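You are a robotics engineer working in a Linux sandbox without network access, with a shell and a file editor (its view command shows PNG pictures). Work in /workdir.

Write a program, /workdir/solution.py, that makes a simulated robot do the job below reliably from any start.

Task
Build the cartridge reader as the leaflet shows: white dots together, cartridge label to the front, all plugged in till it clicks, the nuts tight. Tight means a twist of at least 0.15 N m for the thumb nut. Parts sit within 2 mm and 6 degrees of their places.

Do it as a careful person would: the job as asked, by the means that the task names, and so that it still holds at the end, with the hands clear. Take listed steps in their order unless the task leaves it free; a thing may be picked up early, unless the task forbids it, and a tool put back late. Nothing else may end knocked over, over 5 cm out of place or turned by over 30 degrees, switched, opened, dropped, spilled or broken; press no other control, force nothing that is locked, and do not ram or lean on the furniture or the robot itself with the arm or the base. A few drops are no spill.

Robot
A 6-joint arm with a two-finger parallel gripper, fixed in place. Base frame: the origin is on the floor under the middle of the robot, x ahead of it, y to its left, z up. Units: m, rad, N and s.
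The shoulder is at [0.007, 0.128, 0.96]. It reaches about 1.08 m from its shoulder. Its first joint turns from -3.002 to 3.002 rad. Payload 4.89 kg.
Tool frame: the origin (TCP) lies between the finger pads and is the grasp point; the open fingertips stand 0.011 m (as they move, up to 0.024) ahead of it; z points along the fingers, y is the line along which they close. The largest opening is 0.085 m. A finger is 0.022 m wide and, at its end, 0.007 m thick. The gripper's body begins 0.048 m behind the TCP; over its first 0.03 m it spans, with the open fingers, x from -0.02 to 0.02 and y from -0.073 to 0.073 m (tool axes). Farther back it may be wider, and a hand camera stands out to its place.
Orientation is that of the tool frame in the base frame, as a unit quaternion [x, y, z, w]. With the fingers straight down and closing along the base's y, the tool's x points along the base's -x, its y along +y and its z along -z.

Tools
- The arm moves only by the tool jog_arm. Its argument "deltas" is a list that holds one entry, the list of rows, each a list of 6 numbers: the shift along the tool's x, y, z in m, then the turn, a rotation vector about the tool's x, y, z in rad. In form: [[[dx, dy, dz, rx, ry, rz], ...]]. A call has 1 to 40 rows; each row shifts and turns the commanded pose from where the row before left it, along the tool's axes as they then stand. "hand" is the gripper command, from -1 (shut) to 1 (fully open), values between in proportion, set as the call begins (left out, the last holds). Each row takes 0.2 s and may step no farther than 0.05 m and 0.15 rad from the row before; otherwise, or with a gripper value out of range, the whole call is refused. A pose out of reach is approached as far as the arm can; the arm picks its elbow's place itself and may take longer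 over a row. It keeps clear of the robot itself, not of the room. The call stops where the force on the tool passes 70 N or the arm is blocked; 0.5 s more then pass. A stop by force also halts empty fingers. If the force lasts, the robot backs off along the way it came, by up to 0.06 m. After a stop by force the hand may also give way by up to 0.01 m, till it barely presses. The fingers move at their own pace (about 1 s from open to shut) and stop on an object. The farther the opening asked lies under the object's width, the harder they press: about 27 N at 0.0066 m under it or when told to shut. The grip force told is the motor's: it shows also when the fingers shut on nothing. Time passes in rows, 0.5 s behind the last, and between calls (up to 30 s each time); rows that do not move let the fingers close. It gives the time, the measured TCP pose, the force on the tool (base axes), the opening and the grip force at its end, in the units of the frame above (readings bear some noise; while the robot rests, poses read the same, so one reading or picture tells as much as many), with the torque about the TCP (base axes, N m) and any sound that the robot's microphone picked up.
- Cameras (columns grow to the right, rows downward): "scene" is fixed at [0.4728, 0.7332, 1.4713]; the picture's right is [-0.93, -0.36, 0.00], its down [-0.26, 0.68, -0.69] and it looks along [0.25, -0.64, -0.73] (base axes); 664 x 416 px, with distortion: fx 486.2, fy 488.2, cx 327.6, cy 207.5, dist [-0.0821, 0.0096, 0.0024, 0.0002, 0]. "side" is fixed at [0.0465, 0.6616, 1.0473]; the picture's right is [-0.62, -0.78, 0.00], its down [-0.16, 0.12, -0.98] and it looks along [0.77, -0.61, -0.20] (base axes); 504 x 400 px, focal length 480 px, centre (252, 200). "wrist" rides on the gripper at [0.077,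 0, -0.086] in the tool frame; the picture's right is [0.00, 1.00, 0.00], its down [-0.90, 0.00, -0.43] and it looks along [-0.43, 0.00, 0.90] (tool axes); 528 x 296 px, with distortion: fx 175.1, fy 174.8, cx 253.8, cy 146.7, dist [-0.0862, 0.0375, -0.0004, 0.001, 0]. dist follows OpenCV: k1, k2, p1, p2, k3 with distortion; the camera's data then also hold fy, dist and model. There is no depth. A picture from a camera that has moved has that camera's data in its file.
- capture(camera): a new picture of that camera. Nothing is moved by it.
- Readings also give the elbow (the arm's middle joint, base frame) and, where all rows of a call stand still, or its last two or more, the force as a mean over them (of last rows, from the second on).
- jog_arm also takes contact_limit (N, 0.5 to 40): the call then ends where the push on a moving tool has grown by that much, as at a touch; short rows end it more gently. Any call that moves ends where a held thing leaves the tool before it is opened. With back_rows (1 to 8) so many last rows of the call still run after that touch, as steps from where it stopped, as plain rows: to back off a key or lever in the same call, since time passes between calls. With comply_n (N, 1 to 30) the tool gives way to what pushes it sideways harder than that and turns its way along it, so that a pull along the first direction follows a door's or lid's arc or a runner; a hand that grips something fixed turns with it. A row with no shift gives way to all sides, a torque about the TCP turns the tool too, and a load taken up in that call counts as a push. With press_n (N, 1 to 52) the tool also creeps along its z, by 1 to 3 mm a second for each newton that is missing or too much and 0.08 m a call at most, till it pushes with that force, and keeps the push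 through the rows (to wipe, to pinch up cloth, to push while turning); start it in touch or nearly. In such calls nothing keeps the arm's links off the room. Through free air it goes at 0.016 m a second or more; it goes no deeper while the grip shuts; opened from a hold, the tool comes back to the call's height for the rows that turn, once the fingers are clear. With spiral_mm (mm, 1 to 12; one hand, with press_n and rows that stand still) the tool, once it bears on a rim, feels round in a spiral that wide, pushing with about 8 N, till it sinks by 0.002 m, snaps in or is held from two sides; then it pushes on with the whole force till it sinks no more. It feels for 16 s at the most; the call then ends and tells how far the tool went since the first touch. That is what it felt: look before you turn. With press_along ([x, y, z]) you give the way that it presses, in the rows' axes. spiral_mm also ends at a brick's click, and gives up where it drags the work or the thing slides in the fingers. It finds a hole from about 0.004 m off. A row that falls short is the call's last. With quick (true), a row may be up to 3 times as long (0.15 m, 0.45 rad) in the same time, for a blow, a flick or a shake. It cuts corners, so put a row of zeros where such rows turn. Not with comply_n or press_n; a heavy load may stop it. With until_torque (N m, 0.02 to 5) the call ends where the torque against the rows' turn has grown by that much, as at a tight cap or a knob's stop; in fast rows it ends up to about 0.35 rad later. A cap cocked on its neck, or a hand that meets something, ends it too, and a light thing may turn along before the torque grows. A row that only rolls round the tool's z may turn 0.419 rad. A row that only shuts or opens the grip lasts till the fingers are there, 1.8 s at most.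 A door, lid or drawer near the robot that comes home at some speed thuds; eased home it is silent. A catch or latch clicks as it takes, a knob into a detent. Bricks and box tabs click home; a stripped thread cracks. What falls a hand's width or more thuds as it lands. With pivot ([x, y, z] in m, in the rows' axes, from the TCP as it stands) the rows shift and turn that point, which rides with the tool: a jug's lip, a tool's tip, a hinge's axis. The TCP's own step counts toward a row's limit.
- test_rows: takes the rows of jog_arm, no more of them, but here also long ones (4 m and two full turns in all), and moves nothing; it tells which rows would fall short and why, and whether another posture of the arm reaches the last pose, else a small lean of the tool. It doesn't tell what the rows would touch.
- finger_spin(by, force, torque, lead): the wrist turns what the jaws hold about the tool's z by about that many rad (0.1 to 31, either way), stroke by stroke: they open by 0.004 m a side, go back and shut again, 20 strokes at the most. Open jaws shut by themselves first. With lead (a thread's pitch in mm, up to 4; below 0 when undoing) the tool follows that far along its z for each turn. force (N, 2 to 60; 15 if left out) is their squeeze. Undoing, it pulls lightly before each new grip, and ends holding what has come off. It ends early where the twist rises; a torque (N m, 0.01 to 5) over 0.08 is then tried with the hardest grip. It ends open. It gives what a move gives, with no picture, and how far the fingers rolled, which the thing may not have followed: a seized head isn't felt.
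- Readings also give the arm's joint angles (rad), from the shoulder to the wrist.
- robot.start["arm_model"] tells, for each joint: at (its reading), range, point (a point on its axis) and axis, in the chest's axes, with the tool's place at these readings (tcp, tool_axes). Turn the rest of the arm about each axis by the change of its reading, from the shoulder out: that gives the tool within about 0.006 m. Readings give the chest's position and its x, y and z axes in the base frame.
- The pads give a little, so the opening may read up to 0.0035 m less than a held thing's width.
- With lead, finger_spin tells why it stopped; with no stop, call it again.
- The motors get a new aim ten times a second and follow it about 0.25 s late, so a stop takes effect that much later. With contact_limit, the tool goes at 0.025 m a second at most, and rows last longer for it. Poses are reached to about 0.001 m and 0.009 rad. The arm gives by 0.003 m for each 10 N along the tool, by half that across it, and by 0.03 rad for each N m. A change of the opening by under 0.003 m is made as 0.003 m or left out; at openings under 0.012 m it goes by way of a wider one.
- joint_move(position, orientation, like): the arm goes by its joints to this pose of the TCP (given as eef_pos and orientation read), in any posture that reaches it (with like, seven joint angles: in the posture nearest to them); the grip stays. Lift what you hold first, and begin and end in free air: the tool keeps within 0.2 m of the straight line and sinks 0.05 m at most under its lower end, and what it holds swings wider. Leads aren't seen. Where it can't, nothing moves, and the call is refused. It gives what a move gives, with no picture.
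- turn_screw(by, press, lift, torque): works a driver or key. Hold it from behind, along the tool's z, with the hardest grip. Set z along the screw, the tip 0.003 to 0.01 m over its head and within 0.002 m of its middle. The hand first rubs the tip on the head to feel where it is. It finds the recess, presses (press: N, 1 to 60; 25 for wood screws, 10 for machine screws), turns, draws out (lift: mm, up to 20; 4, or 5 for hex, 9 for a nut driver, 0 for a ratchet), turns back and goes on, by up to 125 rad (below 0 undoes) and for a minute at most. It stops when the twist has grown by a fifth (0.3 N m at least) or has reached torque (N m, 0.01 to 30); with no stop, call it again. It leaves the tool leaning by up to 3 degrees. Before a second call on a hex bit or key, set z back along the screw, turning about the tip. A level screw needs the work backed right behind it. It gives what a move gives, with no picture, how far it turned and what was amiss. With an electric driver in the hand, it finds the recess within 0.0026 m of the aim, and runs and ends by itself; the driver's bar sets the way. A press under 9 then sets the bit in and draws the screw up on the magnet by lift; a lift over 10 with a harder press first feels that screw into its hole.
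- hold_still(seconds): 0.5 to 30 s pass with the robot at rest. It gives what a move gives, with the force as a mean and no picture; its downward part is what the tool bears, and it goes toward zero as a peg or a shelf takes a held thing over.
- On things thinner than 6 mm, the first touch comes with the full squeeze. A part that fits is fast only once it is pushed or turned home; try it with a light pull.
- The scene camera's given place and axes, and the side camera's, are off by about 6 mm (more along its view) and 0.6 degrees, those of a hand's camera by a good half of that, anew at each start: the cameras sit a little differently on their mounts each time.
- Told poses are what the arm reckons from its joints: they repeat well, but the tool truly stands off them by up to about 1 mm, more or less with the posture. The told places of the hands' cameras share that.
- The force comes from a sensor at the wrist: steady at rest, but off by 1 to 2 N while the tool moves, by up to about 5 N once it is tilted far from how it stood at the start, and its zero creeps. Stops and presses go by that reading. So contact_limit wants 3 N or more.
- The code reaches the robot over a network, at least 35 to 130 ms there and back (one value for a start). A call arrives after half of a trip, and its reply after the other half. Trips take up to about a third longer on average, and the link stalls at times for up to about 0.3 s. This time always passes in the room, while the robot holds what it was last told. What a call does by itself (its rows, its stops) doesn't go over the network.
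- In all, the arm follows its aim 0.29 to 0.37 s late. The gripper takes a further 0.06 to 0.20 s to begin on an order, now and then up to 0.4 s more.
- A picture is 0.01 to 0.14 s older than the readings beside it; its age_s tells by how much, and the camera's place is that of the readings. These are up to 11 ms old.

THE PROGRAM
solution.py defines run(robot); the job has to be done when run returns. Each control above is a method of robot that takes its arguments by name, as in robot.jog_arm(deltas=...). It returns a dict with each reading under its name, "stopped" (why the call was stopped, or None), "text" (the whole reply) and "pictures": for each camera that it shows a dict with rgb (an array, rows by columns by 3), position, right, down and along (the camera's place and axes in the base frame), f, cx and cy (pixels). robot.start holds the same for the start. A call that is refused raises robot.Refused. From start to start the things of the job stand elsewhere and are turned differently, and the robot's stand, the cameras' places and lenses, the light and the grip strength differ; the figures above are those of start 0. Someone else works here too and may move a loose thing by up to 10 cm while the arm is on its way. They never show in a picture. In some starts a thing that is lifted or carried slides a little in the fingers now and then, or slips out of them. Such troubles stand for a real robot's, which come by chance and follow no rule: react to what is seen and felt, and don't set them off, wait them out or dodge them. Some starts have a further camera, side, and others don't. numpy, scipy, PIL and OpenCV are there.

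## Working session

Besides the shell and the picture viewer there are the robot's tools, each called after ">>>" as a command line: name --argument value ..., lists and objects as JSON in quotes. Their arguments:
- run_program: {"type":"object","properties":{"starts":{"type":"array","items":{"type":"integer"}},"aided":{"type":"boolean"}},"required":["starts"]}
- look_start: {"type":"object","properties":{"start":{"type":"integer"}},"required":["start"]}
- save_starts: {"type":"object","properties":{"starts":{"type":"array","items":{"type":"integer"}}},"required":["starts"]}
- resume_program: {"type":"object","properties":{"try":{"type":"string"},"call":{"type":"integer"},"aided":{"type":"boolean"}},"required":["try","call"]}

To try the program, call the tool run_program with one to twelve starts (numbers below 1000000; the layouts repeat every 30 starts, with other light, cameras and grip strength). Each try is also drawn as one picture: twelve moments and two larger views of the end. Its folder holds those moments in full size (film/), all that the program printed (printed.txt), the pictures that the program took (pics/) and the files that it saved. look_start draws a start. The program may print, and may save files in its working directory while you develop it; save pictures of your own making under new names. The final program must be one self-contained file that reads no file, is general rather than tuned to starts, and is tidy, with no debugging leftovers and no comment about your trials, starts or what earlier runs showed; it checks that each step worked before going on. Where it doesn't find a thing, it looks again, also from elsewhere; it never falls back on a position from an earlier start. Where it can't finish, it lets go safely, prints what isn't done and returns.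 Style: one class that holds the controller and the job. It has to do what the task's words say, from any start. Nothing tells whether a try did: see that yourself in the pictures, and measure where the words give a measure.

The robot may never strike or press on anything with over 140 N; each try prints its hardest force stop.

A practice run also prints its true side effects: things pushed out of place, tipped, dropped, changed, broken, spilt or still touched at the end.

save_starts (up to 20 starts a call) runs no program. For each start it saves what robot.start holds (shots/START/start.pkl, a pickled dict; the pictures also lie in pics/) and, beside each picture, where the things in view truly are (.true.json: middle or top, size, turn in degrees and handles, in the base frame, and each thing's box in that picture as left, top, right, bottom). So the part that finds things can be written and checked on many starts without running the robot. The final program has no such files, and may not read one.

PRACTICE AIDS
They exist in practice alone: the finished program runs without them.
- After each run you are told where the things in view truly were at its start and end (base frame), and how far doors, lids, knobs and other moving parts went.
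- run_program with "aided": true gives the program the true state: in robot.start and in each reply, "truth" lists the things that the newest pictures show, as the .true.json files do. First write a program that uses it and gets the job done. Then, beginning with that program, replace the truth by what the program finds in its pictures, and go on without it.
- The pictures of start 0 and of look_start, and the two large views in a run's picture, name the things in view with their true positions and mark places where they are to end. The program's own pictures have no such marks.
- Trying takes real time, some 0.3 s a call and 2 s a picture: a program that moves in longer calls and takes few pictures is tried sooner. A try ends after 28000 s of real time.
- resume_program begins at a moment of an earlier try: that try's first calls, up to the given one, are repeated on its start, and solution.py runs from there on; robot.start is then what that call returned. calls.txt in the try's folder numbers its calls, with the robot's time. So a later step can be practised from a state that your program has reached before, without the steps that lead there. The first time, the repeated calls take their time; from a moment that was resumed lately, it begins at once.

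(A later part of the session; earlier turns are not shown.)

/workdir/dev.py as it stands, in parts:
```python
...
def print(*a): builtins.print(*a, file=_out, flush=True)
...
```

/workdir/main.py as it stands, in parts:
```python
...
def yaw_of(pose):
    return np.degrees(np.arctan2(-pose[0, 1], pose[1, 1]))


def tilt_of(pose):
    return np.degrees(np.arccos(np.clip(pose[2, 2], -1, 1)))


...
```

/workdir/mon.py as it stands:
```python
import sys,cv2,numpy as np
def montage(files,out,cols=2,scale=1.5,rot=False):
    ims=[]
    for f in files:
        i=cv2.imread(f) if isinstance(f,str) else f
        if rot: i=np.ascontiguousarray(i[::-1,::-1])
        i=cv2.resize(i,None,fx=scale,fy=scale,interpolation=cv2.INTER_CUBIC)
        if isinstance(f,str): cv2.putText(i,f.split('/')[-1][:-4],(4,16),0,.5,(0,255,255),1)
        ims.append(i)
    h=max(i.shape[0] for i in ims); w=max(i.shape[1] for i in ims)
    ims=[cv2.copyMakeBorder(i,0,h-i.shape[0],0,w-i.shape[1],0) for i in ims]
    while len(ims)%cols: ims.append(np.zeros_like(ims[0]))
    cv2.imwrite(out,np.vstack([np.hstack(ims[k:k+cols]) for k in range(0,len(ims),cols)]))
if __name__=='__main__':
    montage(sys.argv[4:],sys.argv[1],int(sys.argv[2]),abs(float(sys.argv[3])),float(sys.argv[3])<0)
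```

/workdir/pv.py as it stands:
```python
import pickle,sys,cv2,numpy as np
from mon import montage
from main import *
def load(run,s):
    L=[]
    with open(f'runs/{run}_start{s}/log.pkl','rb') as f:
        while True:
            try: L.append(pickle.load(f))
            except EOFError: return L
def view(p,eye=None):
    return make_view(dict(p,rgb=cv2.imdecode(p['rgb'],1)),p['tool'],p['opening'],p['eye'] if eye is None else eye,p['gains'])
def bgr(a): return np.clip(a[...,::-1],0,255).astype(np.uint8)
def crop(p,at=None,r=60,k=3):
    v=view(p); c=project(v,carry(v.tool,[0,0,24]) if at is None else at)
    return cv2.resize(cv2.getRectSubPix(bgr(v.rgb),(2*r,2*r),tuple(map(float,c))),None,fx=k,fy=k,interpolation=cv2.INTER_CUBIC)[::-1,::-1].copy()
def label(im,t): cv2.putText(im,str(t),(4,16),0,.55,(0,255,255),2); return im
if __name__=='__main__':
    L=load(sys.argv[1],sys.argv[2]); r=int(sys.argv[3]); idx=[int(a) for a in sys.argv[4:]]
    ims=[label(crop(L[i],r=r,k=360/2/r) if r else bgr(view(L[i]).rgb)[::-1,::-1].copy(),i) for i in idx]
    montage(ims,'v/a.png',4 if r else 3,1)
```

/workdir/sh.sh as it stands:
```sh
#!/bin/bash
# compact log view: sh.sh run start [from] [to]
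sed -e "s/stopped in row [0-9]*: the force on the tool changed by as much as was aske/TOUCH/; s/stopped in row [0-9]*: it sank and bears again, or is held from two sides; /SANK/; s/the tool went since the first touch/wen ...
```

```bash
cd /workdir && ./sh.sh 021 5 | awk '/== step 5/{p=1}p' | grep -vE " (free|hold|found|done) " | cut -c1-190
```

```text
== step 5 after call 217 time 329 cpu 24
 351 #230 {lim: 6} [884.4 250.5 777.6] [2.0, 1.1, 0.8] w26.8 ['stopped in row 14: the force on the tool changed by as much as was ask']
352 p80 gripped board [881.3 289.4 767. ] yaw -86.7 tilt 3.7 | err [ 0.3 -1.6 -1. ] yaw 0 true tilt 4 True 16.1 [ 0. 0. 0. -0. 0. 0.]
364 p82 slide board [ 0.1 -0.8 -0.3 0.2 0.8 0.1] [ 0.3 -0.9 -0.1 0. 0.2 -0.1]
368 p82 touch board -0.7
381 p86 score board 0.4
381 p86 track base [-0.48 0.09 -0.04] [ 0.12 -0.05 -0.15] 0.2
381 p86 sits board [784.9 85.9 782.6] yaw 0.1 tilt 0.0 | err [ 0.9 -1.1 -1.4] yaw 0 true tilt 0 [-0. 0.1 -1. 0.1]
== step 6 after call 253 time 381 cpu 27
398 p91 still chip 0.8
404 p91 gripped chip [648.2 158.6 747.6] yaw 38.7 tilt 0.0 | err [ 0.2 -0.4 -0.4] yaw -0 true tilt 0 True 16.1 [ 0. 0. 0. 0. -0. 180.]
410 p93 slide chip [-0. 0.1 -0. 0. 0. -0. ] [-0. 0.4 0. 0. -0. -0. ]
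 413 #274 {lim: 4} [793.6 126.6 796.4] [0.4, -0.6, 0.6] w16.1 ['TOUCH']
413 p93 touch chip [-0.5 0.7 -3. -0. 0. -0.3]
 415 #275 {P: 24} [793.7 127. 792.9] [-4.8, -0.3, 20.6] w16.1 ['heard: snap']
415 p93 pressed chip [-0.1 0.8 0.5 -0. 0. -0.3]
430 p97 score chip 0.3
430 p97 track base [ 0.81 -0.39 0.03] [-0.02 0.03 -0.17] 0.1
 NOT ACCEPTED fast True [(array([-42., 191., 4.]), 24.0, 0), (array([ 8., 43., 26.]), -90.0, 0)]
== step 7 after call 288 time 430 cpu 30
446 p102 still chip 0.8
452 p102 gripped chip [744.1 275.2 747.5] yaw 114.2 tilt 0.0 | err [ 0.1 -0.8 -0.5] yaw 0 true tilt 0 True 16.1 [ 0. 0. 0. 0. -0. 180.]
460 p104 slide chip [ 0. -0.5 -0. -0. 0. -0. ] [ 0. -0.7 -0. -0. 0. -0. ]
463 p104 touch chip [ 0.3 -1. -0.8 -0. 0. -0.1]
 465 #310 {P: 24} [757.5 128.3 793.5] [-4.4, 0.2, 24.0] w16.1 ['heard: snap']
465 p104 pressed chip [ 0.5 -0.2 0.5 -0.1 -0.1 -0.1]
481 p108 score chip 0.3
481 p108 track base [-0.15 -0.14 0.07] [-0.13 0.15 -0.23] 0.1
 NOT ACCEPTED fast True [(array([-29., 43., 26.]), -90.0, 0), (array([ 7., 43., 26.]), -90.0, 0)]
== step 8 after call 323 time 481 cpu 32
498 p113 still display 0.5
504 p113 gripped display [621.8 335.6 748.5] yaw 85.6 tilt 13.8 | err [ 0.8 -0.4 -1.5] yaw -0 true tilt 14 True 27.3 [ 0. 0. 0. 0. 0. 180.]
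512 p114 set down display [658.4 293.8 749.9] yaw 85.6 tilt 0.0 | err [ 37.4 -42.2 -0.1] yaw -0 true tilt 12
534 p119 still display 0.4
540 p119 gripped display [657.5 293.1 749.4] yaw 85.8 tilt 0.0 | err [ 0.5 -0.9 -0.6] yaw -0 true tilt 0 True 26.8 [ 0. 0. 0. 0. 0. 180.]
547 p121 slide display [ 0. 0.3 -0. -0. 0. -0. ] [ 0. 0.5 -0. -0. 0. -0. ]
 550 #368 {lim: 4} [755.4 76. 800.8] [1.3, 0.1, 1.8] w26.8 ['TOUCH']
550 p121 touch display [ 0.1 -0.2 -4.7 -0.1 -0.1 -0. ]
 552 #369 {P: 24} [755.5 76.1 794.8] [-5.4, -0.4, 22.7] w26.8 ['heard: snap']
552 p121 pressed display [ 0.2 -0.1 1.3 -0.2 -0.1 -0. ]
568 p125 score display 0.7
568 p125 track base [ 0.02 0.23 -0.06] [-0.1 0. -0.2] 0.2
568 p125 sits display [756. 75.5 772.9] yaw 0.3 tilt 0.0 | err [-0. -0.5 -1.1] yaw 0 true tilt 0 [ 0.3 0. -0.8 0.3]
== step 9 after call 382 time 568 cpu 36
583 p130 still controller 0.6
588 p130 gripped controller [752.4 349.2 749.9] yaw -151.2 tilt 0.0 | err [ 0.4 -1.8 -1.1] yaw -0 true tilt 0 True 18.5 [-0. -0. 0. 0. 0. 0.]
597 p132 slide controller [-0. -1.2 -0. -0. 0. -0. ] [-0. -1.1 -0. 0. 0. 0. ]
 600 #403 {lim: 4} [793.4 75.1 802.2] [1.3, 0.1, 1.3] w18.5 ['TOUCH']
600 p132 touch controller [ 0.4 0.2 -5.3 0.2 0.2 0.1]
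 602 #404 {P: 24} [793.6 76. 797.4] [-6.4, 3.2, 20.5] w18.5 []
602 p132 pressed controller [-0.5 0. -0.5 0.2 0.3 0.1]
606 p133 slide controller [-0. 0.5 0. -0. 0. -0. ] [0. 0.6 0. 0. 0. 0. ]
 609 #410 {lim: 4} [793.6 75.6 800.9] [0.1, 0.5, 1.0] w18.5 ['TOUCH']
609 p133 touch controller [-0.1 0. -4. 0. -0.2 0.1]
 620 #411 {P: 24, sp: 3} [792. 75.2 797.8] [0.3, 0.9, 1.8] w18.5 ['went: [-0.0015, -0.0002, -0.0016]', 'SANK']
620 p133 pressed controller [ 0.3 1.6 -0.9 1.5 0.1 0.4]
624 p134 slide controller [-0. -0.2 0. -0. 0. -0. ] [ 0. -0. 0. -0. -0. 0.]
 627 #417 {lim: 4} [793.4 75.6 797.8] [1.3, 0.3, 0.2] w18.5 ['TOUCH']
627 p134 touch controller [-0.1 0.2 -0.9 0.1 0.2 -0.1]
 634 #418 {P: 24, sp: 3} [792.5 74.6 797.7] [1.1, 0.2, 1.0] w18.5 ['went: [-0.0011, -0.0009, 0.0]', 'SANK']
634 p134 pressed controller [ 0.9 1.1 -0.8 0.9 0.2 0.1]
646 p134 set down controller [752.5 349.2 750.2] yaw -151.2 tilt 0.0 | err [-40.5 274.2 -41.8] yaw -151 true tilt 9
Another try at the controller: it wouldn't go into its place.
660 p138 score controller 0
660 p138 track base [-0.42 -0.29 0.03] [ 0.17 0.24 -0.06] 0.2
 NOT ACCEPTED fast False [(array([-33., 266., 7.]), 119.0, 0)]
674 p143 still controller 0.5
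680 p143 gripped controller [752.4 350.1 749.7] yaw -151.5 tilt 0.0 | err [ 0.4 -0.9 -1.3] yaw -1 true tilt 0 True 18.5 [-0. 0. 0. 0. 0. 0.]
689 p145 slide controller [-0. -0.8 0. 0. -0. 0. ] [-0. -0.6 0. 0. 0. 0. ]
 692 #456 {lim: 4} [793. 75.1 801.3] [1.0, 0.1, 1.3] w18.5 ['TOUCH']
692 p145 touch controller [ 0.1 0.2 -4.9 0. 0. 0.2]
 694 #457 {P: 24} [793.2 75.6 795.9] [-5.3, 0.5, 22.1] w18.5 ['heard: snap']
694 p145 pressed controller [-0.4 0. 0.5 0.3 0. 0.1]
709 p149 score controller 0.7
709 p149 track base [0.56 0.03 0.01] [-0.1 0.3 -0.13] 0.2
709 p149 sits controller [794.1 74.8 773.7] yaw 0.3 tilt 0.0 | err [ 0.1 -0.2 -1.3] yaw 0 true tilt 0 [ 0.3 -0.5 -0.4 0.2]
== step 10 after call 470 time 709 cpu 43
727 p154 still cover 1.0
732 p154 gripped cover [ 862.4 -104.8 760.7] yaw -177.5 tilt 0.0 | err [ 0.4 -0.8 -0.3] yaw -1 true tilt 0 True 18.7 [0. 0. 0. 0. 0. 0.]
743 p156 slide cover [-0. -0.9 0. -0. -0. -0. ] [-0. -0.9 0. -0. -0. 0. ]
 746 #492 {lim: 4} [825.3 85.5 850.3] [0.6, -0.4, 0.8] w18.7 ['TOUCH']
746 p156 touch cover 34.2
 751 #493 {P: 8, sp: 3} [825.8 87. 815.5] [-0.3, 0.8, 1.0] w18.7 ['went: [0.0005, 0.0015, -0.0348]', 'SANK']
751 p156 spiral cover [-0.8 -0. 0.6 -0.3 -0.3 0.1]
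765 p160 score cover 0.3
765 p160 track base [ 0.12 0.2 -0.07] [ 0.16 1.08 -0.73] 1.1
765 p160 sits cover [790.7 89.3 788.8] yaw 0.9 tilt 0.0 | err [4.7 3.3 5.8] yaw 1 true tilt 0 [4.9 4.4 6. 0.9]
 NOT ACCEPTED fast True [(array([ 0., 1., 39.]), -90.0, 0)]
== step 11 after call 505 time 765 cpu 45
780 p165 still nut 0.8
785 p165 gripped nut [ 735.5 -109.6 749.4] yaw -135.0 tilt 0.0 | err [ 0.5 -0.6 -0.6] yaw 0 true tilt 0 True 20.8 [ 0. 0. 0. -0. 0. -0.]
793 p167 slide nut [ 0. -0.2 0. 0. 0. -0. ] [ 0. -0.1 -0. 0. -0. 0. ]
 796 #526 {lim: 4} [837.3 160.7 822.1] [1.3, 0.0, 1.9] w20.8 ['TOUCH']
796 p167 touch nut 4.8
 861 #527 finger {'by': 31, 'lead': 0.8, 'torque': 0.22} [836.8 160.9 820.8] [0.8, 0.2, -0.4] w32.0 ['fingers rolled: 17.977', 'strokes: 7']
 924 #528 finger {'by': 31, 'lead': 0.8, 'torque': 0.22} [836.6 160.5 818.7] [0.5, 0.4, -0.2] w32.0 ['fingers rolled: 15.708', 'strokes: 6']
 961 #529 finger {'by': 31, 'lead': 0.8, 'torque': 0.22} [837.4 160.8 819.1] [0.8, -0.7, 0.0] w31.7 ['fingers rolled: 4.59', 'strokes: 4', 'stopped: the twist at the wrist rose to the torque
975 p171 score nut 0.7
975 p171 track base [-0.04 -0.03 0.01] [-0.23 0.84 -0.4 ] 0.9
975 p171 sits nut [837.7 160.8 795.5] yaw 0.0 tilt 0.0 | err [ 0.7 -0.2 -0.5] yaw 0 true tilt 0 [-0.1 0.3 -0.4 -0. ]
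== step 12 after call 540 time 975 cpu 46
989 p176 still nut 0.9
995 p176 gripped nut [716.5 -46.4 749.3] yaw -105.0 tilt 0.0 | err [ 0.5 -0.4 -0.7] yaw 0 true tilt 0 True 19.2 [-0. 0. 0. -0. -0. 0.]
1001 p178 slide nut [ 0. 0.1 -0. 0. 0. 0. ] [ 0. 0.3 -0. 0. 0. 0. ]
 1004 #561 {lim: 4} [733.7 160.5 822.1] [0.7, 0.0, 0.0] w19.2 ['TOUCH']
1004 p178 touch nut 4.8
 1068 #562 finger {'by': 31, 'lead': 0.8, 'torque': 0.22} [733.3 161.2 820.2] [0.8, 0.5, 0.6] w29.6 ['fingers rolled: 17.977', 'strokes: 7']
 1131 #563 finger {'by': 31, 'lead': 0.8, 'torque': 0.22} [733.2 160.8 818.4] [1.1, -0.6, 0.3] w29.6 ['fingers rolled: 15.708', 'strokes: 6']
 1168 #564 finger {'by': 31, 'lead': 0.8, 'torque': 0.22} [733.4 160.8 818.5] [0.7, 0.4, 0.1] w29.6 ['fingers rolled: 4.573', 'strokes: 4', 'stopped: the twist at the wrist rose to the torqu
1182 p182 score nut 0.8
1182 p182 track base [-0.01 -0.06 0.05] [-0.31 0.48 -0.43] 0.4
1182 p182 sits nut [733.7 160.7 795.9] yaw 0.1 tilt 0.0 | err [ 0.7 -0.3 -0.1] yaw 0 true tilt 0 [-0. 0.4 0.1 -0. ]
== step 13 after call 575 time 1182 cpu 48
1196 p187 still nut 0.9
1202 p187 gripped nut [675.4 -54.5 749.2] yaw -105.0 tilt 0.0 | err [ 0.4 -0.5 -0.8] yaw 0 true tilt 0 True 19.2 [ 0. -0. 0. -0. -0. 0.]
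1208 p189 slide nut [-0. -0.2 -0. 0. -0. 0. ] [ 0. 0.2 -0. -0. -0. 0. ]
 1211 #596 {lim: 4} [836.2 11. 822.1] [0.5, 0.1, 1.4] w19.2 ['TOUCH']
1211 p189 touch nut 4.4
 1276 #597 finger {'by': 31, 'lead': 0.8, 'torque': 0.22} [836.4 11. 819.8] [1.0, 0.3, -0.5] w29.6 ['fingers rolled: 18.151', 'strokes: 7']
 1338 #598 finger {'by': 31, 'lead': 0.8, 'torque': 0.22} [836.4 11. 818.9] [0.7, 0.1, -0.8] w29.6 ['fingers rolled: 15.708', 'strokes: 6']
 1374 #599 finger {'by': 31, 'lead': 0.8, 'torque': 0.22} [836.4 10.9 818.4] [0.6, 0.0, 0.1] w29.6 ['fingers rolled: 4.136', 'strokes: 4', 'stopped: the twist at the wrist rose to the torque
1388 p193 score nut 0.8
1388 p193 track base [-0.27 0.1 -0.09] [-0.48 1.36 -0.76] 0.4
1388 p193 sits nut [837.6 10.3 795.4] yaw -0.0 tilt 0.0 | err [ 0.6 -0.7 -0.6] yaw 0 true tilt 0 [ 0. -0.1 -0.4 -0. ]
== step 14 after call 610 time 1388 cpu 49
1403 p198 still nut 0.9
1409 p198 gripped nut [ 665.4 -115.3 749.6] yaw -120.0 tilt 0.0 | err [ 0.4 -0.3 -0.4] yaw 0 true tilt 0 True 20.8 [ 0. 0. 0. -0. 0. -0.]
1415 p200 slide nut [-0. -0. 0. 0. 0. 0.] [-0. -0.2 0. 0. -0. 0. ]
 1418 #631 {lim: 4} [733.4 10.6 821.7] [0.8, 0.1, 2.1] w20.8 ['TOUCH']
1418 p200 touch nut 4.8
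 1483 #632 finger {'by': 31, 'lead': 0.8, 'torque': 0.22} [732.8 11. 820. ] [0.6, -0.3, 0.7] w31.7 ['fingers rolled: 18.151', 'strokes: 7']
 1546 #633 finger {'by': 31, 'lead': 0.8, 'torque': 0.22} [733.1 10.8 818.3] [0.0, -0.4, -0.1] w31.7 ['fingers rolled: 15.708', 'strokes: 6']
 1582 #634 finger {'by': 31, 'lead': 0.8, 'torque': 0.22} [733.2 10.9 817.4] [-0.1, 0.0, 0.0] w31.7 ['fingers rolled: 4.014', 'strokes: 4', 'stopped: the twist at the wrist rose to the torqu
1596 p204 score nut 0.7
1596 p204 track base [ 0.06 -0.1 -0.02] [-0.2 0.76 -1.08] 0.1
1596 p204 sits nut [733.5 10.3 795.7] yaw -0.0 tilt 0.0 | err [ 0.5 -0.7 -0.3] yaw 0 true tilt 0 [-0.1 -0.1 -0.1 -0. ]
== step 15 after call 645 time 1596 cpu 50
1611 p209 still knob 0.9
1616 p209 gripped knob [ 656.4 -194.4 751.1] yaw -120.0 tilt 0.0 | err [ 0.4 -0.4 0.1] yaw 0 true tilt 0 True 20.0 [ 0. 0. 0. -0. 0. -0.]
1623 p211 slide knob [ 0. 0.2 0. -0. 0. -0. ] [ 0. 0.3 0. -0. 0. -0. ]
1626 p211 touch knob [ 0.1 -0.5 -0.4 -0. 0. -0.3]
 1628 #667 {P: 20} [773.2 35.5 820.2] [-0.4, 0.9, 20.3] w20.0 ['heard: snap']
1628 p211 pressed knob [-0.3 -0.1 0.8 -0.2 -0.3 -0.3]
1644 p215 score knob 0.9
1644 p215 track base [ 0. 0.11 -0.01] [-0.12 1.41 -0.53] 0.1
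1644 p215 sits knob [773.8 35.1 799.8] yaw -0.0 tilt 0.0 | err [ 0.8 -0.9 -0.2] yaw 0 true tilt 0 [ 0.2 -0.4 -0.3 -0. ]
== step 16 after call 679 time 1644 cpu 52
1657 p220 still cartridge 0.5
1661 p220 gripped cartridge [ 735.5 -176.7 772. ] yaw 0.2 tilt 0.0 | err [ 0.5 -0.7 -1. ] yaw 0 true tilt 0 True 9.1 [ 0. 0. -0. 0. -0. 180.]
1668 p222 slide cartridge [-0. 0.3 -0. 0. 0. -0. ] [ 0. 1.2 -0. 0. 0. -0. ]
 1672 #700 {lim: 4} [825.5 85. 842.7] [0.8, -0.7, -0.2] w8.8 ['TOUCH']
1672 p222 touch cartridge [-0.7 -0.1 -8.1 -0. -0.2 -0.2]
 1674 #701 {P: 25} [825.7 85.1 834. ] [-4.5, -0.3, 21.9] w8.8 ['heard: snap']
1674 p222 pressed cartridge [-0.6 0.1 0.6 -0. 0. -0.2]
1688 p226 score cartridge 0.6
1688 p226 track base [-0.02 0. -0.02] [-0.15 2.13 -0.98] 0.1
1688 p226 sits cartridge [826.3 85. 797.3] yaw 0.3 tilt 0.0 | err [ 0.3 -1. -0.7] yaw 0 true tilt 0 [ 0.7 -0.4 -0.6 0.3]
FINISHED
```

```bash
cd /workdir && f() { ./sh.sh 021 $1 | awk "/== step $2 /{p=1}p" | grep -vE " (hold|done|track|score|slide) |NOT ACC" | cut -c1-170 | head -$3; echo; }; f 0 6 14; f 23 6 7; f 14 9 14; f 17 5 7; f 7 9 22
```

```text
== step 6 after call 200 time 273 cpu 25
283 p78 free chip [744.3 274.7 748.1] yaw -27.3 tilt 2.2 | err [-0.7 0.7 0.1] yaw 1 true tilt 0
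283 p78 found chip [744.2 274.7 748.2] yaw -27.3 tilt 0.0 | err [-0.8 0.7 0.2] yaw 1 true tilt 0
290 p79 still chip 0.8
296 p79 gripped chip [744.2 274.7 748.2] yaw -27.3 tilt 0.0 | err [-0.8 0.7 0.2] yaw 1 true tilt 0 True 0.0 [0. 0. 0. 0. 0. 0.]
Another try at the chip: the grip missed it.
308 p83 sits chip [790.7 183.7 767.7] yaw 0.5 tilt 0.0 | err [ 45.7 -90.3 19.7] yaw 29 true tilt 0 [-0.9 5. -2.2 0.3]
316 p87 free chip [744.5 274.6 748.4] yaw -27.6 tilt 4.0 | err [-0.5 0.6 0.4] yaw 0 true tilt 0
316 p87 found chip [744.3 274.6 748.5] yaw -27.4 tilt 0.0 | err [-0.7 0.6 0.5] yaw 1 true tilt 0
321 p88 still chip 0.8
326 p88 gripped chip [744.3 274.6 748.5] yaw -27.4 tilt 0.0 | err [-0.7 0.6 0.5] yaw 1 true tilt 0 False 0.0 [-4. 0. 0. -0. 0. -0.]
Another try at the chip: the grip missed it.
345 p96 free chip [744.4 274.9 748.4] yaw -27.5 tilt 6.1 | err [-0.6 0.9 0.4] yaw 0 true tilt 0
345 p96 found chip [744.1 275. 748.5] yaw -27.3 tilt 0.0 | err [-0.9 1. 0.5] yaw 1 true tilt 0

== step 6 after call 231 time 339 cpu 25
348 p84 free chip [677. 258.8 748.2] yaw 111.6 tilt 1.7 | err [-0. -0.2 0.2] yaw -0 true tilt 0
348 p84 found chip [677. 258.8 748.2] yaw 111.6 tilt 0.0 | err [ 0. -0.2 0.2] yaw -0 true tilt 0
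354 p85 still chip 0.7
359 p85 gripped chip [677. 258.8 748.2] yaw 111.6 tilt 0.0 | err [ 0. -0.2 0.2] yaw -0 true tilt 0 False 0.0 [ 0. -0. -5. 0. -0. 180.]
Another try at the chip: the grip missed it.
373 p89 sits chip [743.9 184.1 766.9] yaw 7.4 tilt 0.0 | err [ 66.9 -74.9 18.9] yaw -105 true tilt 0 [ 1.1 6.4 -3.2 7.5]

== step 9 after call 386 time 570 cpu 35
580 p134 free controller [571.1 285.8 747.6] yaw 14.9 tilt 15.4 | err [ 0.1 1.8 -0.4] yaw 1 true tilt 15
580 p134 found controller [571.1 285.8 747.6] yaw 14.9 tilt 15.4 | err [ 0.1 1.8 -0.4] yaw 1 true tilt 15
585 p135 still controller 0.3
591 p135 gripped controller [571.1 285.8 747.6] yaw 14.9 tilt 15.4 | err [ 0.1 1.8 -0.4] yaw 1 true tilt 15 True 18.4 [ 0. 0. 0. -0. 0. 0.]
598 p136 set down controller [615.2 259.6 749.8] yaw 14.9 tilt 0.0 | err [ 44.2 -25.4 1.8] yaw -0 true tilt 15
612 p140 free controller [617.1 259.6 749.8] yaw 16.1 tilt 13.8 | err [ 1.1 1.6 -1.2] yaw 1 true tilt 0
612 p140 found controller [617.1 259.6 749.8] yaw 16.1 tilt 13.8 | err [ 1.1 1.6 -1.2] yaw 1 true tilt 0
617 p141 still controller 0.3
 623 #424 {'hand': -1.0} [611. 257.5 777.2] [-0.8, 0.4, 0.7] w0.0 ['stopped in row 1: the held thing left the tool; the commanded pose is ']
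623 p141 gripped controller [617.1 259.6 749.8] yaw 16.1 tilt 13.8 | err [ 1.1 1.6 -1.2] yaw 1 true tilt 0 True 0.0 [ -0. -0. -1. 0. 0. 180.]
Another try at the controller: the grip missed it.
647 p149 free controller [623.9 261.8 749.8] yaw 16.8 tilt 11.2 | err [ 0.9 1.8 -1.2] yaw 1 true tilt 0
647 p149 found controller [623.9 261.8 749.8] yaw 16.8 tilt 11.2 | err [ 0.9 1.8 -1.2] yaw 1 true tilt 0

== step 5 after call 173 time 256 cpu 21
266 p67 found board [900.4 351.3 770.5] yaw 0.2 tilt 0.0 | err [ 0.4 0.3 -0.5] yaw 0 true tilt 0
 270 #183 {'hand': -0.3764705882352941} [901. 347. 838.4] [-0.8, -0.1, 0.1] w26.7 ['out of reach, approached as far as the arm can: row 10 (row 10: joint ']
 275 #186 {lim: 6} [901.3 345.1 785. ] [-1.5, -0.9, 2.1] w26.4 ['stopped in row 13: the force on the tool changed by as much as was ask']
Another try at the board: the fingers met something.
298 p76 found board [900.5 351.3 770.3] yaw 0.2 tilt 0.0 | err [ 0.5 0.3 -0.7] yaw 0 true tilt 0
 302 #208 {'hand': -0.3764705882352941} [901.3 348.3 837.7] [-0.4, -0.6, 0.4] w26.7 ['out of reach, approached as far as the arm can: row 10 (row 10: joint ']

== step 9 after call 453 time 639 cpu 42
648 p157 free controller [636.2 360.8 750.1] yaw 0.9 tilt 7.5 | err [ 1.2 -0.2 -0.9] yaw 1 true tilt 0
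648 p157 found controller [636.2 360.8 750.1] yaw 0.9 tilt 7.5 | err [ 1.2 -0.2 -0.9] yaw 1 true tilt 0
657 p158 still controller 0.4
662 p158 gripped controller [636.2 360.8 750.1] yaw 0.9 tilt 7.5 | err [ 1.2 -0.2 -0.9] yaw 1 true tilt 0 True 18.4 [ 0. 0. 0. -0. 0. 0.]
 669 #473 {lim: 4} [593.5 360.1 773.7] [-0.2, 0.2, 1.2] w18.4 ['TOUCH']
669 p159 set down controller [593. 360.4 750.6] yaw 0.9 tilt 0.0 | err [-43. -0.6 -0.4] yaw 1 true tilt 0
683 p163 free controller [593.7 360.3 750.2] yaw 2.0 tilt 7.8 | err [ 1.7 -0.7 -0.8] yaw 1 true tilt 0
683 p163 found controller [593.7 360.3 750.2] yaw 2.0 tilt 7.8 | err [ 1.7 -0.7 -0.8] yaw 1 true tilt 0
692 p164 still controller 0.4
698 p164 gripped controller [593.7 360.3 750.2] yaw 2.0 tilt 7.8 | err [ 1.7 -0.7 -0.8] yaw 1 true tilt 0 True 18.4 [ 0. 0. 0. 0. -0. 0.]
 704 #498 {lim: 4} [634.6 359.5 774. ] [-0.4, 0.8, 1.2] w18.4 ['TOUCH']
704 p165 set down controller [635. 359.7 750.6] yaw 2.0 tilt 0.0 | err [41. -1.3 -0.4] yaw -0 true tilt 0
718 p169 free controller [634.9 360. 750.3] yaw 2.8 tilt 8.6 | err [ 0.9 -0. -0.7] yaw 1 true tilt 0
718 p169 found controller [634.9 360. 750.3] yaw 2.8 tilt 8.6 | err [ 0.9 -0. -0.7] yaw 1 true tilt 0
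728 p170 still controller 0.3
733 p170 gripped controller [634.9 360. 750.3] yaw 2.8 tilt 8.6 | err [ 0.9 -0. -0.7] yaw 1 true tilt 0 True 18.4 [ 0. 0. 0. 0. -0. 0.]
 740 #523 {lim: 4} [592.9 360. 774.4] [-0.5, 0.9, 1.6] w18.4 ['TOUCH']
740 p171 set down controller [593. 359.6 750.6] yaw 2.8 tilt 0.0 | err [-41. -1.4 -0.4] yaw -0 true tilt 1
754 p175 free controller [593.3 360.1 750.3] yaw 3.8 tilt 10.1 | err [ 1.3 0.1 -0.7] yaw 1 true tilt 0
754 p175 found controller [593.3 360.1 750.3] yaw 3.8 tilt 10.1 | err [ 1.3 0.1 -0.7] yaw 1 true tilt 0
763 p176 still controller 0.3
```

```bash
cd /workdir && sed -n 201,218p runs/021_start0/calls.txt | cut -c1-260; ./sh.sh 021 0 | awk "/== step 6 /{p=1}p" | grep -E "gripped|#|Another" | cut -c1-200 | head -20; ls runs/021_start0/film runs/021_start0/pics | head -30
```

```text
201 277.7 s jog_arm
202 277.7 s capture
203 279.4 s jog_arm
204 279.4 s capture
205 281.1 s jog_arm
206 281.2 s capture
207 282.9 s jog_arm
208 282.9 s capture
209 284.6 s jog_arm
210 290.2 s jog_arm
211 290.3 s capture
212 294.0 s jog_arm
213 295.5 s jog_arm
214 297.1 s jog_arm
215 298.6 s jog_arm
216 299.9 s jog_arm
217 302.7 s jog_arm
218 302.8 s capture
296 p79 gripped chip [744.2 274.7 748.2] yaw -27.3 tilt 0.0 | err [-0.8 0.7 0.2] yaw 1 true tilt 0 True 0.0 [0. 0. 0. 0. 0. 0.]
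Another try at the chip: the grip missed it.
326 p88 gripped chip [744.3 274.6 748.5] yaw -27.4 tilt 0.0 | err [-0.7 0.6 0.5] yaw 1 true tilt 0 False 0.0 [-4. 0. 0. -0. 0. -0.]
Another try at the chip: the grip missed it.
355 p97 gripped chip [744.1 275. 748.5] yaw -27.3 tilt 0.0 | err [-0.9 1. 0.5] yaw 1 true tilt 0 False 0.0 [ 4. 0. 0. -0. 0. -0.]
Another try at the chip: the grip missed it.
384 p106 gripped chip [744. 275. 748.5] yaw -27.2 tilt 0.0 | err [-1. -0. 0.5] yaw 1 true tilt 0 False 0.0 [-8. 0. 0. -0. 0. 0.]
Another try at the chip: the grip missed it.
Another try at the chip: the fingers met something.
Another try at the chip: the fingers met something.
466 p133 gripped chip [743.8 275.1 748.2] yaw -27.3 tilt 0.0 | err [-0.2 0.1 0.2] yaw 1 true tilt 0 False 0.0 [-4. 0. 0. 0. 0. 0.]
Another try at the chip: the grip missed it.
496 p142 gripped chip [743.2 275.5 748.1] yaw -26.6 tilt 0.0 | err [-0.8 0.5 0.1] yaw 0 true tilt 0 False 0.0 [ 4. -0. 0. 0. 0. 0.]
Another try at the chip: the grip missed it.
runs/021_start0/film:
00_0s.png
01_23s.png
02_53s.png
03_75s.png
04_97s.png
05_124s.png
06_166s.png
07_206s.png
08_259s.png
09_328s.png
10_430s.png
11_510s.png

runs/021_start0/pics:
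000_scene.json
000_scene.png
000_side.json
000_side.png
000_wrist.json
000_wrist.png
002_wrist.json
002_wrist.png
003_wrist.json
003_wrist.png
006_wrist.json
006_wrist.png
008_wrist.json
008_wrist.png
010_wrist.json
```

```bash
cd /workdir && for s in 0 1 2 3 5 6 7 8 9 14 23; do ./sh.sh 021 $s | grep -E "gripped (chip)" | head -3 | sed "s/^/$s: /" | cut -c1-170; done
```

```text
0: 296 p79 gripped chip [744.2 274.7 748.2] yaw -27.3 tilt 0.0 | err [-0.8 0.7 0.2] yaw 1 true tilt 0 True 0.0 [0. 0. 0. 0. 0. 0.]
0: 326 p88 gripped chip [744.3 274.6 748.5] yaw -27.4 tilt 0.0 | err [-0.7 0.6 0.5] yaw 1 true tilt 0 False 0.0 [-4. 0. 0. -0. 0. -0.]
0: 355 p97 gripped chip [744.1 275. 748.5] yaw -27.3 tilt 0.0 | err [-0.9 1. 0.5] yaw 1 true tilt 0 False 0.0 [ 4. 0. 0. -0. 0. -0.]
1: 518 p127 gripped chip [685.6 187.1 747.9] yaw 0.1 tilt 0.0 | err [ 0.6 1.1 -0.1] yaw 0 true tilt 0 True 16.0 [0. 0. 0. 0. 0. 0.]
1: 563 p138 gripped chip [582.7 185.6 747.9] yaw -71.6 tilt 0.0 | err [ 0.7 0.6 -0.1] yaw 0 true tilt 0 True 16.0 [ 0. -0. 0. 0. 0. -0.]
2: 424 p103 gripped chip [635. 185.7 747.5] yaw 0.1 tilt 0.0 | err [ 0. -0.3 -0.5] yaw 0 true tilt 0 True 15.8 [0. 0. 0. 0. 0. 0.]
2: 469 p114 gripped chip [530.3 185.4 747.7] yaw -72.0 tilt 0.0 | err [ 0.3 -0.6 -0.3] yaw -0 true tilt 0 True 15.8 [ 0. -0. 0. -0. 0. -0.]
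3: 402 p98 gripped chip [609.5 198.5 747.7] yaw -72.8 tilt 0.0 | err [ 1.5 -0.5 -0.3] yaw 0 true tilt 0 True 16.1 [ 0. -0. -0. 0. 0. -0.]
3: 449 p109 gripped chip [468.1 -5.5 746.7] yaw 101.6 tilt 9.0 | err [ 1.1 -0.5 -0.3] yaw -0 true tilt 9 True 16.1 [ 0. 0. -0. 0. -0. 180.]
3: 517 p129 gripped chip [516.1 -17.1 747.7] yaw 102.0 tilt 0.0 | err [ 1.1 -0.1 -0.3] yaw -0 true tilt 0 True 16.1 [ 0. 0. 0. 0. 0. 180.]
5: 404 p91 gripped chip [648.2 158.6 747.6] yaw 38.7 tilt 0.0 | err [ 0.2 -0.4 -0.4] yaw -0 true tilt 0 True 16.1 [ 0. 0. 0. 0. -0. 180.]
5: 452 p102 gripped chip [744.1 275.2 747.5] yaw 114.2 tilt 0.0 | err [ 0.1 -0.8 -0.5] yaw 0 true tilt 0 True 16.1 [ 0. 0. 0. 0. -0. 180.]
6: 365 p85 gripped chip [696.4 247. 747.4] yaw 49.7 tilt 0.0 | err [-0.6 -1. -0.6] yaw -0 true tilt 0 True 16.0 [ 0. 0. 0. 0. -0. 180.]
6: 413 p96 gripped chip [602.3 254.7 747.1] yaw 175.0 tilt 0.0 | err [-0.7 -1.3 -0.9] yaw -0 true tilt 0 True 16.0 [ 0. 0. 0. 0. -0. 180.]
7: 485 p119 gripped chip [534.4 -12.7 747.9] yaw -179.6 tilt 0.0 | err [ 0.4 -0.7 -0.1] yaw 0 true tilt 0 True 16.0 [ 0. 0. 0. -0. 0. -0.]
7: 532 p130 gripped chip [653.3 250.7 748.2] yaw 108.3 tilt 0.0 | err [ 0.3 -0.3 0.2] yaw 0 true tilt 0 True 16.0 [ 0. -0. 0. 0. -0. 180.]
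8: 312 p79 gripped chip [711.1 352.4 747.6] yaw -172.9 tilt 0.0 | err [-0.9 -0.6 -0.4] yaw 0 true tilt 0 True 16.0 [ 0. 0. 0. 0. 0. 180.]
8: 358 p90 gripped chip [619. 165.1 748.6] yaw -162.7 tilt 7.7 | err [-1. -0.9 -0.4] yaw 0 true tilt 7 True 16.0 [-0. 0. 0. -0. -0. -0.]
8: 430 p114 gripped chip [606.2 86.4 747.6] yaw -162.7 tilt 0.0 | err [-0.8 -0.6 -0.4] yaw 0 true tilt 0 True 16.0 [ 0. 0. 0. -0. -0. -0.]
9: 478 p124 gripped chip [779.2 262.1 748.1] yaw -87.1 tilt 0.0 | err [0.2 0.1 0.1] yaw -0 true tilt 0 True 15.8 [-0. 0. 0. -0. 0. -0.]
9: 529 p135 gripped chip [664.8 125.2 745.9] yaw -171.7 tilt 15.3 | err [-0.2 0.2 -0.1] yaw 0 true tilt 15 True 15.8 [-0. 0. -0. -0. -0. -0.]
9: 564 p141 gripped chip [708.1 188.7 748.2] yaw -170.8 tilt 0.0 | err [ 0.1 -0.3 0.2] yaw 0 true tilt 0 True 15.8 [ 0. 0. 0. -0. 0. -0.]
14: 410 p96 gripped chip [685.3 187.2 747.6] yaw 0.2 tilt 0.0 | err [ 0.3 1.2 -0.4] yaw 0 true tilt 0 True 16.0 [ 0. 0. 0. 0. -0. 0.]
14: 458 p107 gripped chip [587.1 204. 747.8] yaw 78.2 tilt 0.0 | err [ 0.1 1. -0.2] yaw -1 true tilt 0 True 16.0 [ 0. 0. 0. 0. 0. 180.]
23: 359 p85 gripped chip [677. 258.8 748.2] yaw 111.6 tilt 0.0 | err [ 0. -0.2 0.2] yaw -0 true tilt 0 False 0.0 [ 0. -0. -5. 0. -0. 180.]
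23: 392 p94 gripped chip [676.9 258.7 748.1] yaw 111.6 tilt 0.0 | err [-0.1 -0.3 0.1] yaw -0 true tilt 0 False 0.0 [ 4. 0. -5. 0. 0. 180.]
23: 426 p103 gripped chip [677. 258.6 748.3] yaw 111.6 tilt 0.0 | err [-0. -0.4 0.3] yaw -0 true tilt 0 False 0.0 [ -4. 0. -4. 0. -0. 180.]
```

```bash
cd /workdir && export OPENBLAS_NUM_THREADS=1; python - <<'EOF'
from pv import *
L=load('021',0)
for i in (75,78,79,88,97): print(i,L[i]['tool'][:3,3],yaw_of(L[i]['tool']),L[i]['opening'],[ (t['centre'],t['yaw'],t['foot_top_z']) for t in L[i]['truth'] if 'chip' in t['name']][:1])
print(L[79]['eye'].round(2),L[79]['base'][:3,3])
at=np.array([744.2,274.7,750])
ims=[label(crop(L[i],at,60,3),i) for i in (75,76,79,88)]
f=cv2.imread('runs/021_start0/film/09_328s.png'); print(f.shape)
montage(ims,'v/a.png',4,1)
EOF
grep -h "^eye" runs/021_start*/out.txt | cut -c1-110
```

```text
75 [742.8 275.1 828.1] 146.7552391495203 85.3 [([0.745, 0.274, 0.748], -118.0, [0.744, 0.752])]
78 [742.7 275.1 828.4] -123.5380052916058 85.3 [([0.745, 0.274, 0.748], -118.0, [0.744, 0.752])]
79 [742.8 274.7 840.2] 62.77220157901466 26.5 [([0.745, 0.274, 0.748], -118.0, [0.744, 0.752])]
88 [745.1 278.6 839.9] 62.92948871106417 26.5 [([0.745, 0.274, 0.748], -118.0, [0.744, 0.752])]
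97 [741.  270.9 839.8] 62.7724531606572 25.5 [([0.745, 0.274, 0.748], -118.0, [0.744, 0.752])]
[ 2.    2.02  2.72 -0.04  0.1  -0.11 -0.53 -0.48  0.24] [783.80139439 136.76179811 743.90696971]
(400, 640, 3)
eye [ 2.    2.02  2.72 -0.04  0.1  -0.11 -0.53 -0.48  0.24] base [784.3 136.5 743.9] yaw 0.20 ['cover', 'cartr
eye [-4.66  2.59  4.33 -0.07 -0.06  0.31 -0.79 -0.9  -0.15] base [735.6  36.9 744.1] yaw -0.05 ['cover', 'cart
eye [ 0.59 -0.45 -6.77  0.16 -0.02 -0.32 -0.56 -0.69  0.2 ] base [735.2  37.1 743.5] yaw 0.04 ['cover', 'cartr
eye [-2.46  0.78  2.7   0.13 -0.2  -0.06 -0.9  -1.14  0.01] base [835.7 136.2 744. ] yaw 0.22 ['cover', 'cartr
eye [ 4.79 -0.99  3.11 -0.29  0.21 -0.34 -0.68 -0.4   0.19] base [685.2  35.5 743.5] yaw -0.11 ['cover', 'cart
eye [ 0.75 -1.7  -7.04 -0.1   0.4   0.34 -0.47 -0.95 -0.07] base [735.2 135.8 744.1] yaw -0.04 ['cover', 'cart
eye [ 0.62  0.22 -3.23  0.1  -0.27 -0.13 -0.72 -1.02 -0.7 ] base [636.3  85.6 743.4] yaw 0.03 ['cover', 'cartr
eye [ 1.01 -1.22  4.15  0.18 -0.28  0.12 -0.78 -0.58  0.43] base [785.3  85.3 743.9] yaw -0.01 ['cover', 'cart
eye [-0.45  1.75 -4.5  -0.04 -0.08 -0.15 -0.54 -0.78 -0.35] base [734.2  85.1 742.8] yaw 0.03 ['cover', 'cartr
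eye [-2.56 -0.47  7.02 -0.1   0.38 -0.4  -0.92 -1.29 -0.24] base [685.5 135.6 744.3] yaw 0.37 ['cover', 'cartr
eye [ 3.02 -0.79 -0.59  0.12  0.1  -0.02 -1.16 -0.98  0.15] base [734.2 185.5 743.4] yaw 0.05 ['cover', 'cartr
eye [ 0.59 -0.45  3.08  0.28  0.18 -0.31 -0.87 -1.53 -0.35] base [835.2  86.3 743.8] yaw 0.23 ['cover', 'cartr
```

View /workdir/v/a.png

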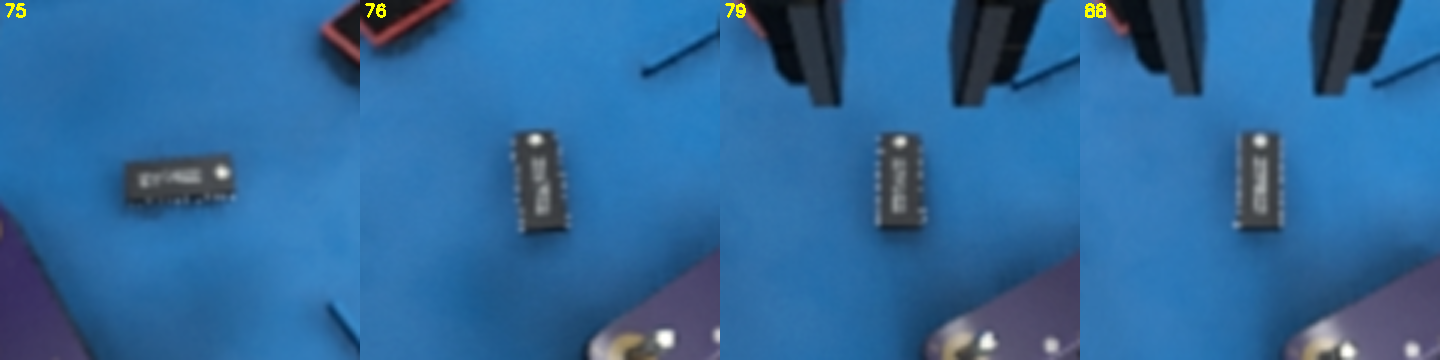

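```bash
cd /workdir && export OPENBLAS_NUM_THREADS=1; python - <<'EOF'
from pv import *
np.set_printoptions(suppress=True,precision=1,linewidth=200)
for s in (0,1,2,3,5,6,7,8,9,14,17,23):
    L=load('021',s); o=[]
    for i,p in enumerate(L):
        if p['base'] is not None and i>19 and p['opening']>80 and tilt_of(p['tool'])>179:
            h=p['tool'][2,3]-p['base'][2,3]
            d=min((h-82,h-112,h-156),key=abs)
            if abs(d)>1.1: o.append((i,round(float(d),1)))
    print(s,len(L),len(o),o[:10])
EOF
./sh.sh 021 0 | awk "/== step 5 /{p=1}p" | head -14 | cut -c1-200
```

```text
0 147 100 [(27, 1.8), (28, 1.8), (29, 1.9), (30, 1.6), (31, 1.8), (32, 2.0), (33, 2.0), (34, 2.1), (38, 2.4), (39, 2.1)]
1 250 2 [(21, 1.1), (22, 1.2)]
2 288 77 [(20, 1.8), (27, 2.1), (28, 1.7), (29, 1.8), (30, 1.8), (31, 2.0), (32, 1.5), (33, 1.7), (34, 1.8), (38, 1.7)]
3 172 14 [(26, 1.1), (29, 1.3), (30, 1.2), (31, 1.3), (32, 1.3), (36, 1.1), (40, 1.7), (41, 1.6), (42, 1.5), (43, 1.5)]
5 227 1 [(23, 1.1)]
6 206 45 [(20, 1.3), (21, 1.3), (22, 1.2), (23, 1.4), (26, 1.1), (27, 1.3), (153, 1.1), (154, 1.1), (155, 1.1), (166, 1.4)]
7 275 14 [(20, 1.2), (21, 1.5), (232, 1.3), (233, 1.2), (234, 1.2), (235, 1.2), (237, 1.1), (262, 1.4), (263, 1.4), (264, 1.3)]
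8 217 11 [(20, 1.5), (21, 1.6), (22, 1.7), (38, 1.5), (39, 1.5), (40, 1.6), (41, 1.5), (42, 1.5), (43, 1.4), (44, 1.4)]
9 183 36 [(20, 1.6), (21, 1.7), (22, 1.7), (23, 1.8), (75, 1.4), (76, 1.2), (77, 1.7), (78, 1.6), (79, 1.6), (80, 1.4)]
14 269 7 [(158, 1.5), (159, 1.5), (160, 1.4), (162, 1.2), (265, 1.2), (266, 1.5), (268, 1.2)]
17 136 5 [(49, 1.4), (50, 1.4), (51, 1.3), (52, 1.2), (64, 1.1)]
23 161 18 [(20, 1.2), (21, 1.1), (27, 1.7), (28, 1.8), (29, 2.1), (30, 2.2), (31, 1.7), (32, 1.6), (33, 1.7), (34, 1.7)]
== step 5 after call 167 time 227 cpu 20
238 p67 found board [874.1 376.6 770.9] yaw -176.9 tilt 0.1 | err [-0.9 0.6 -0.1] yaw 0 true tilt 0
246 p68 gripped board [874.1 376.6 770.9] yaw -176.9 tilt 0.1 | err [-0.9 0.6 -0.1] yaw 0 true tilt 0 True 16.0 [ 0. 0. 0. 0. -0. 180.]
246 p69 hold board [872.4 376.8 771.4] yaw -176.7 tilt 0.1 | err [-0.6 0.8 0.4] yaw 0 true tilt 0
258 p70 hold board [783.3 136. 830.7] yaw 0.7 tilt 0.5 | err [-0.7 0. 0.7] yaw -0 true tilt 1
258 p70 slide board [-1.4 0.3 -0.7 0.1 -0. 0.1] [-0.3 -0. -0.4 0.4 -0.2 0.3]
262 p70 touch board 1.7
273 p74 score board 0.4
273 p74 track base [-0.34 0.36 0.03] [ 0.08 -0.04 -0.08] 0.0
273 p74 sits board [783.7 136.8 783.5] yaw 0.2 tilt 0.0 | err [-0.3 0.8 -0.5] yaw 0 true tilt 0 [-0.1 0. -0.2 0. ]
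273 p74 done board [783.8 136.8 783.6] yaw 0.2 tilt 0.0 | err [-0.2 0.8 -0.4] yaw 0 true tilt 0
== step 6 after call 200 time 273 cpu 25
283 p78 free chip [744.3 274.7 748.1] yaw -27.3 tilt 2.2 | err [-0.7 0.7 0.1] yaw 1 true tilt 0
283 p78 found chip [744.2 274.7 748.2] yaw -27.3 tilt 0.0 | err [-0.8 0.7 0.2] yaw 1 true tilt 0
```

```bash
cd /workdir && export OPENBLAS_NUM_THREADS=1; python - <<'EOF'
from pv import *
np.set_printoptions(suppress=True,precision=1,linewidth=200)
for s in (0,2):
    L=load('021',s); last=None
    i=16
    while i<80:
        P=L[i:i+4]
        if all(p['opening']>80 and np.allclose(p['tool'][:3,3],P[0]['tool'][:3,3],atol=2) for p in P):
            h=np.mean([p['tool'][2,3] for p in P])-P[0]['base'][2,3]; d=min((h-82,h-112),key=abs)
            m=np.mean([p['tool'][:3,3] for p in P],0)
            ax=np.mean([p['tool'][:2,2] for p in P],0)*57.3
            print(s,i,m,'dz %.1f'%d,'xy',(m-P[0]['base'][:3,3])[:2] if h>100 else '', 'lean',ax.round(2).tolist()); i+=4
        else: i+=1
EOF
grep -n joint_move runs/021_start0/calls.txt | head -5;  ./sh.sh 021 0 | sed -n 4,16p | cut -c1-150
```

```text
0 16 [774.5 133.9 856.7] dz 0.7 xy [-0.5 -1.1] lean [-0.04, -0.02]
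0 20 [639.4 337.6 826.9] dz 1.0 xy  lean [-0.07, -0.0]
0 27 [784.2 135.6 857.7] dz 1.8 xy [-0.1 -1. ] lean [0.06, -0.01]
0 31 [749.6 329.3 827.9] dz 2.0 xy  lean [-0.07, 0.0]
0 38 [784.6 136.  858. ] dz 2.1 xy [ 0.3 -0.4] lean [-0.01, 0.03]
0 42 [646.7  58.7 827.9] dz 1.9 xy  lean [-0.0, 0.01]
0 49 [784.2 136.1 857.6] dz 1.6 xy [-0.  -0.4] lean [-0.05, 0.03]
0 53 [628.  142.2 827.3] dz 1.4 xy  lean [0.14, -0.05]
0 60 [784.  136.6 857.8] dz 1.9 xy [-0.3  0.1] lean [-0.09, 0.03]
0 64 [873.7 376.3 828.2] dz 2.3 xy  lean [-0.1, 0.13]
0 71 [783.4 135.9 858.8] dz 2.9 xy [-0.7 -0.5] lean [0.17, 0.03]
0 75 [742.8 275.1 828.3] dz 2.4 xy  lean [0.16, -0.08]
2 16 [677.5  27.1 856.9] dz 0.9 xy [-0.  -0.4] lean [-0.1, 0.07]
2 20 [541.9  47.1 826.6] dz 1.2 xy  lean [-0.08, 0.06]
2 27 [684.6  36.  857.3] dz 1.9 xy [-0.6  0.5] lean [0.06, 0.01]
2 31 [573.   67.  827.2] dz 1.8 xy  lean [-0.06, -0.12]
2 38 [684.4  35.9 857.2] dz 1.7 xy [-0.7  0.4] lean [0.07, -0.01]
2 42 [559.3 -16.7 827.2] dz 1.8 xy  lean [-0.06, -0.13]
2 49 [685.2  35.5 855.5] dz 0.0 xy [ 0.  -0.1] lean [-0.01, 0.06]
2 53 [519.9   0.8 825.9] dz 0.4 xy  lean [-0.08, 0.04]
2 59 [559.9 -66.2 825.6] dz 0.1 xy  lean [-0.01, 0.15]
2 63 [667.9 -41.5 825.4] dz -0.0 xy  lean [0.03, -0.14]
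2 67 [680.8 105.  825.4] dz -0.0 xy  lean [0.2, -0.04]
2 77 [560.  -65.5 826.2] dz 0.7 xy  lean [-0.04, -0.01]
eye [ 2. 2.02 2.72 -0.04 0.1 -0.11 -0.53 -0.48 0.24] base [784.3 136.5 743.9] yaw 0.20 ['cover', 'cartridge']
== step 1 after call 39 time 53 cpu 8
63 p23 free spacer [639.1 336.7 749.6] yaw -0.0 tilt 1.0 | err [-0.9 0.7 0.6] yaw 0 true tilt 0
63 p23 found spacer [639.1 336.7 749.6] yaw -0.0 tilt 0.0 | err [-0.9 0.7 0.6] yaw 0 true tilt 0
70 p24 still spacer 0.9
75 p24 gripped spacer [639.1 336.7 749.6] yaw -74.8 tilt 0.0 | err [-0.9 0.7 0.6] yaw 0 true tilt 0 True 12.7 [ 0. -0. 0. 0. 0. -0.]
75 p25 hold spacer [639.7 336.5 748.5] yaw -74.9 tilt 0.2 | err [-0.3 0.5 -0.5] yaw 0 true tilt 0
80 p26 hold spacer [837.2 210.6 815.4] yaw -71.5 tilt 0.1 | err [ 0.2 -0.4 -0.6] yaw 0 true tilt 0
80 p26 slide spacer [ 0. 0.1 0. -0. 0. 0. ] [-0. 0.7 0. 0. 0. 0. ]
84 p26 touch spacer 0.8
97 p30 score spacer 0.8
97 p30 track base [-0.06 -0.05 -0. ] [ 0.18 -0.31 -0.11] 0.2
97 p30 sits spacer [836. 211.4 759. ] yaw 0.2 tilt 0.0 | err [-1. 0.4 0. ] yaw 0 true tilt 0 [-0. -0.2 0.1 0. ]
```

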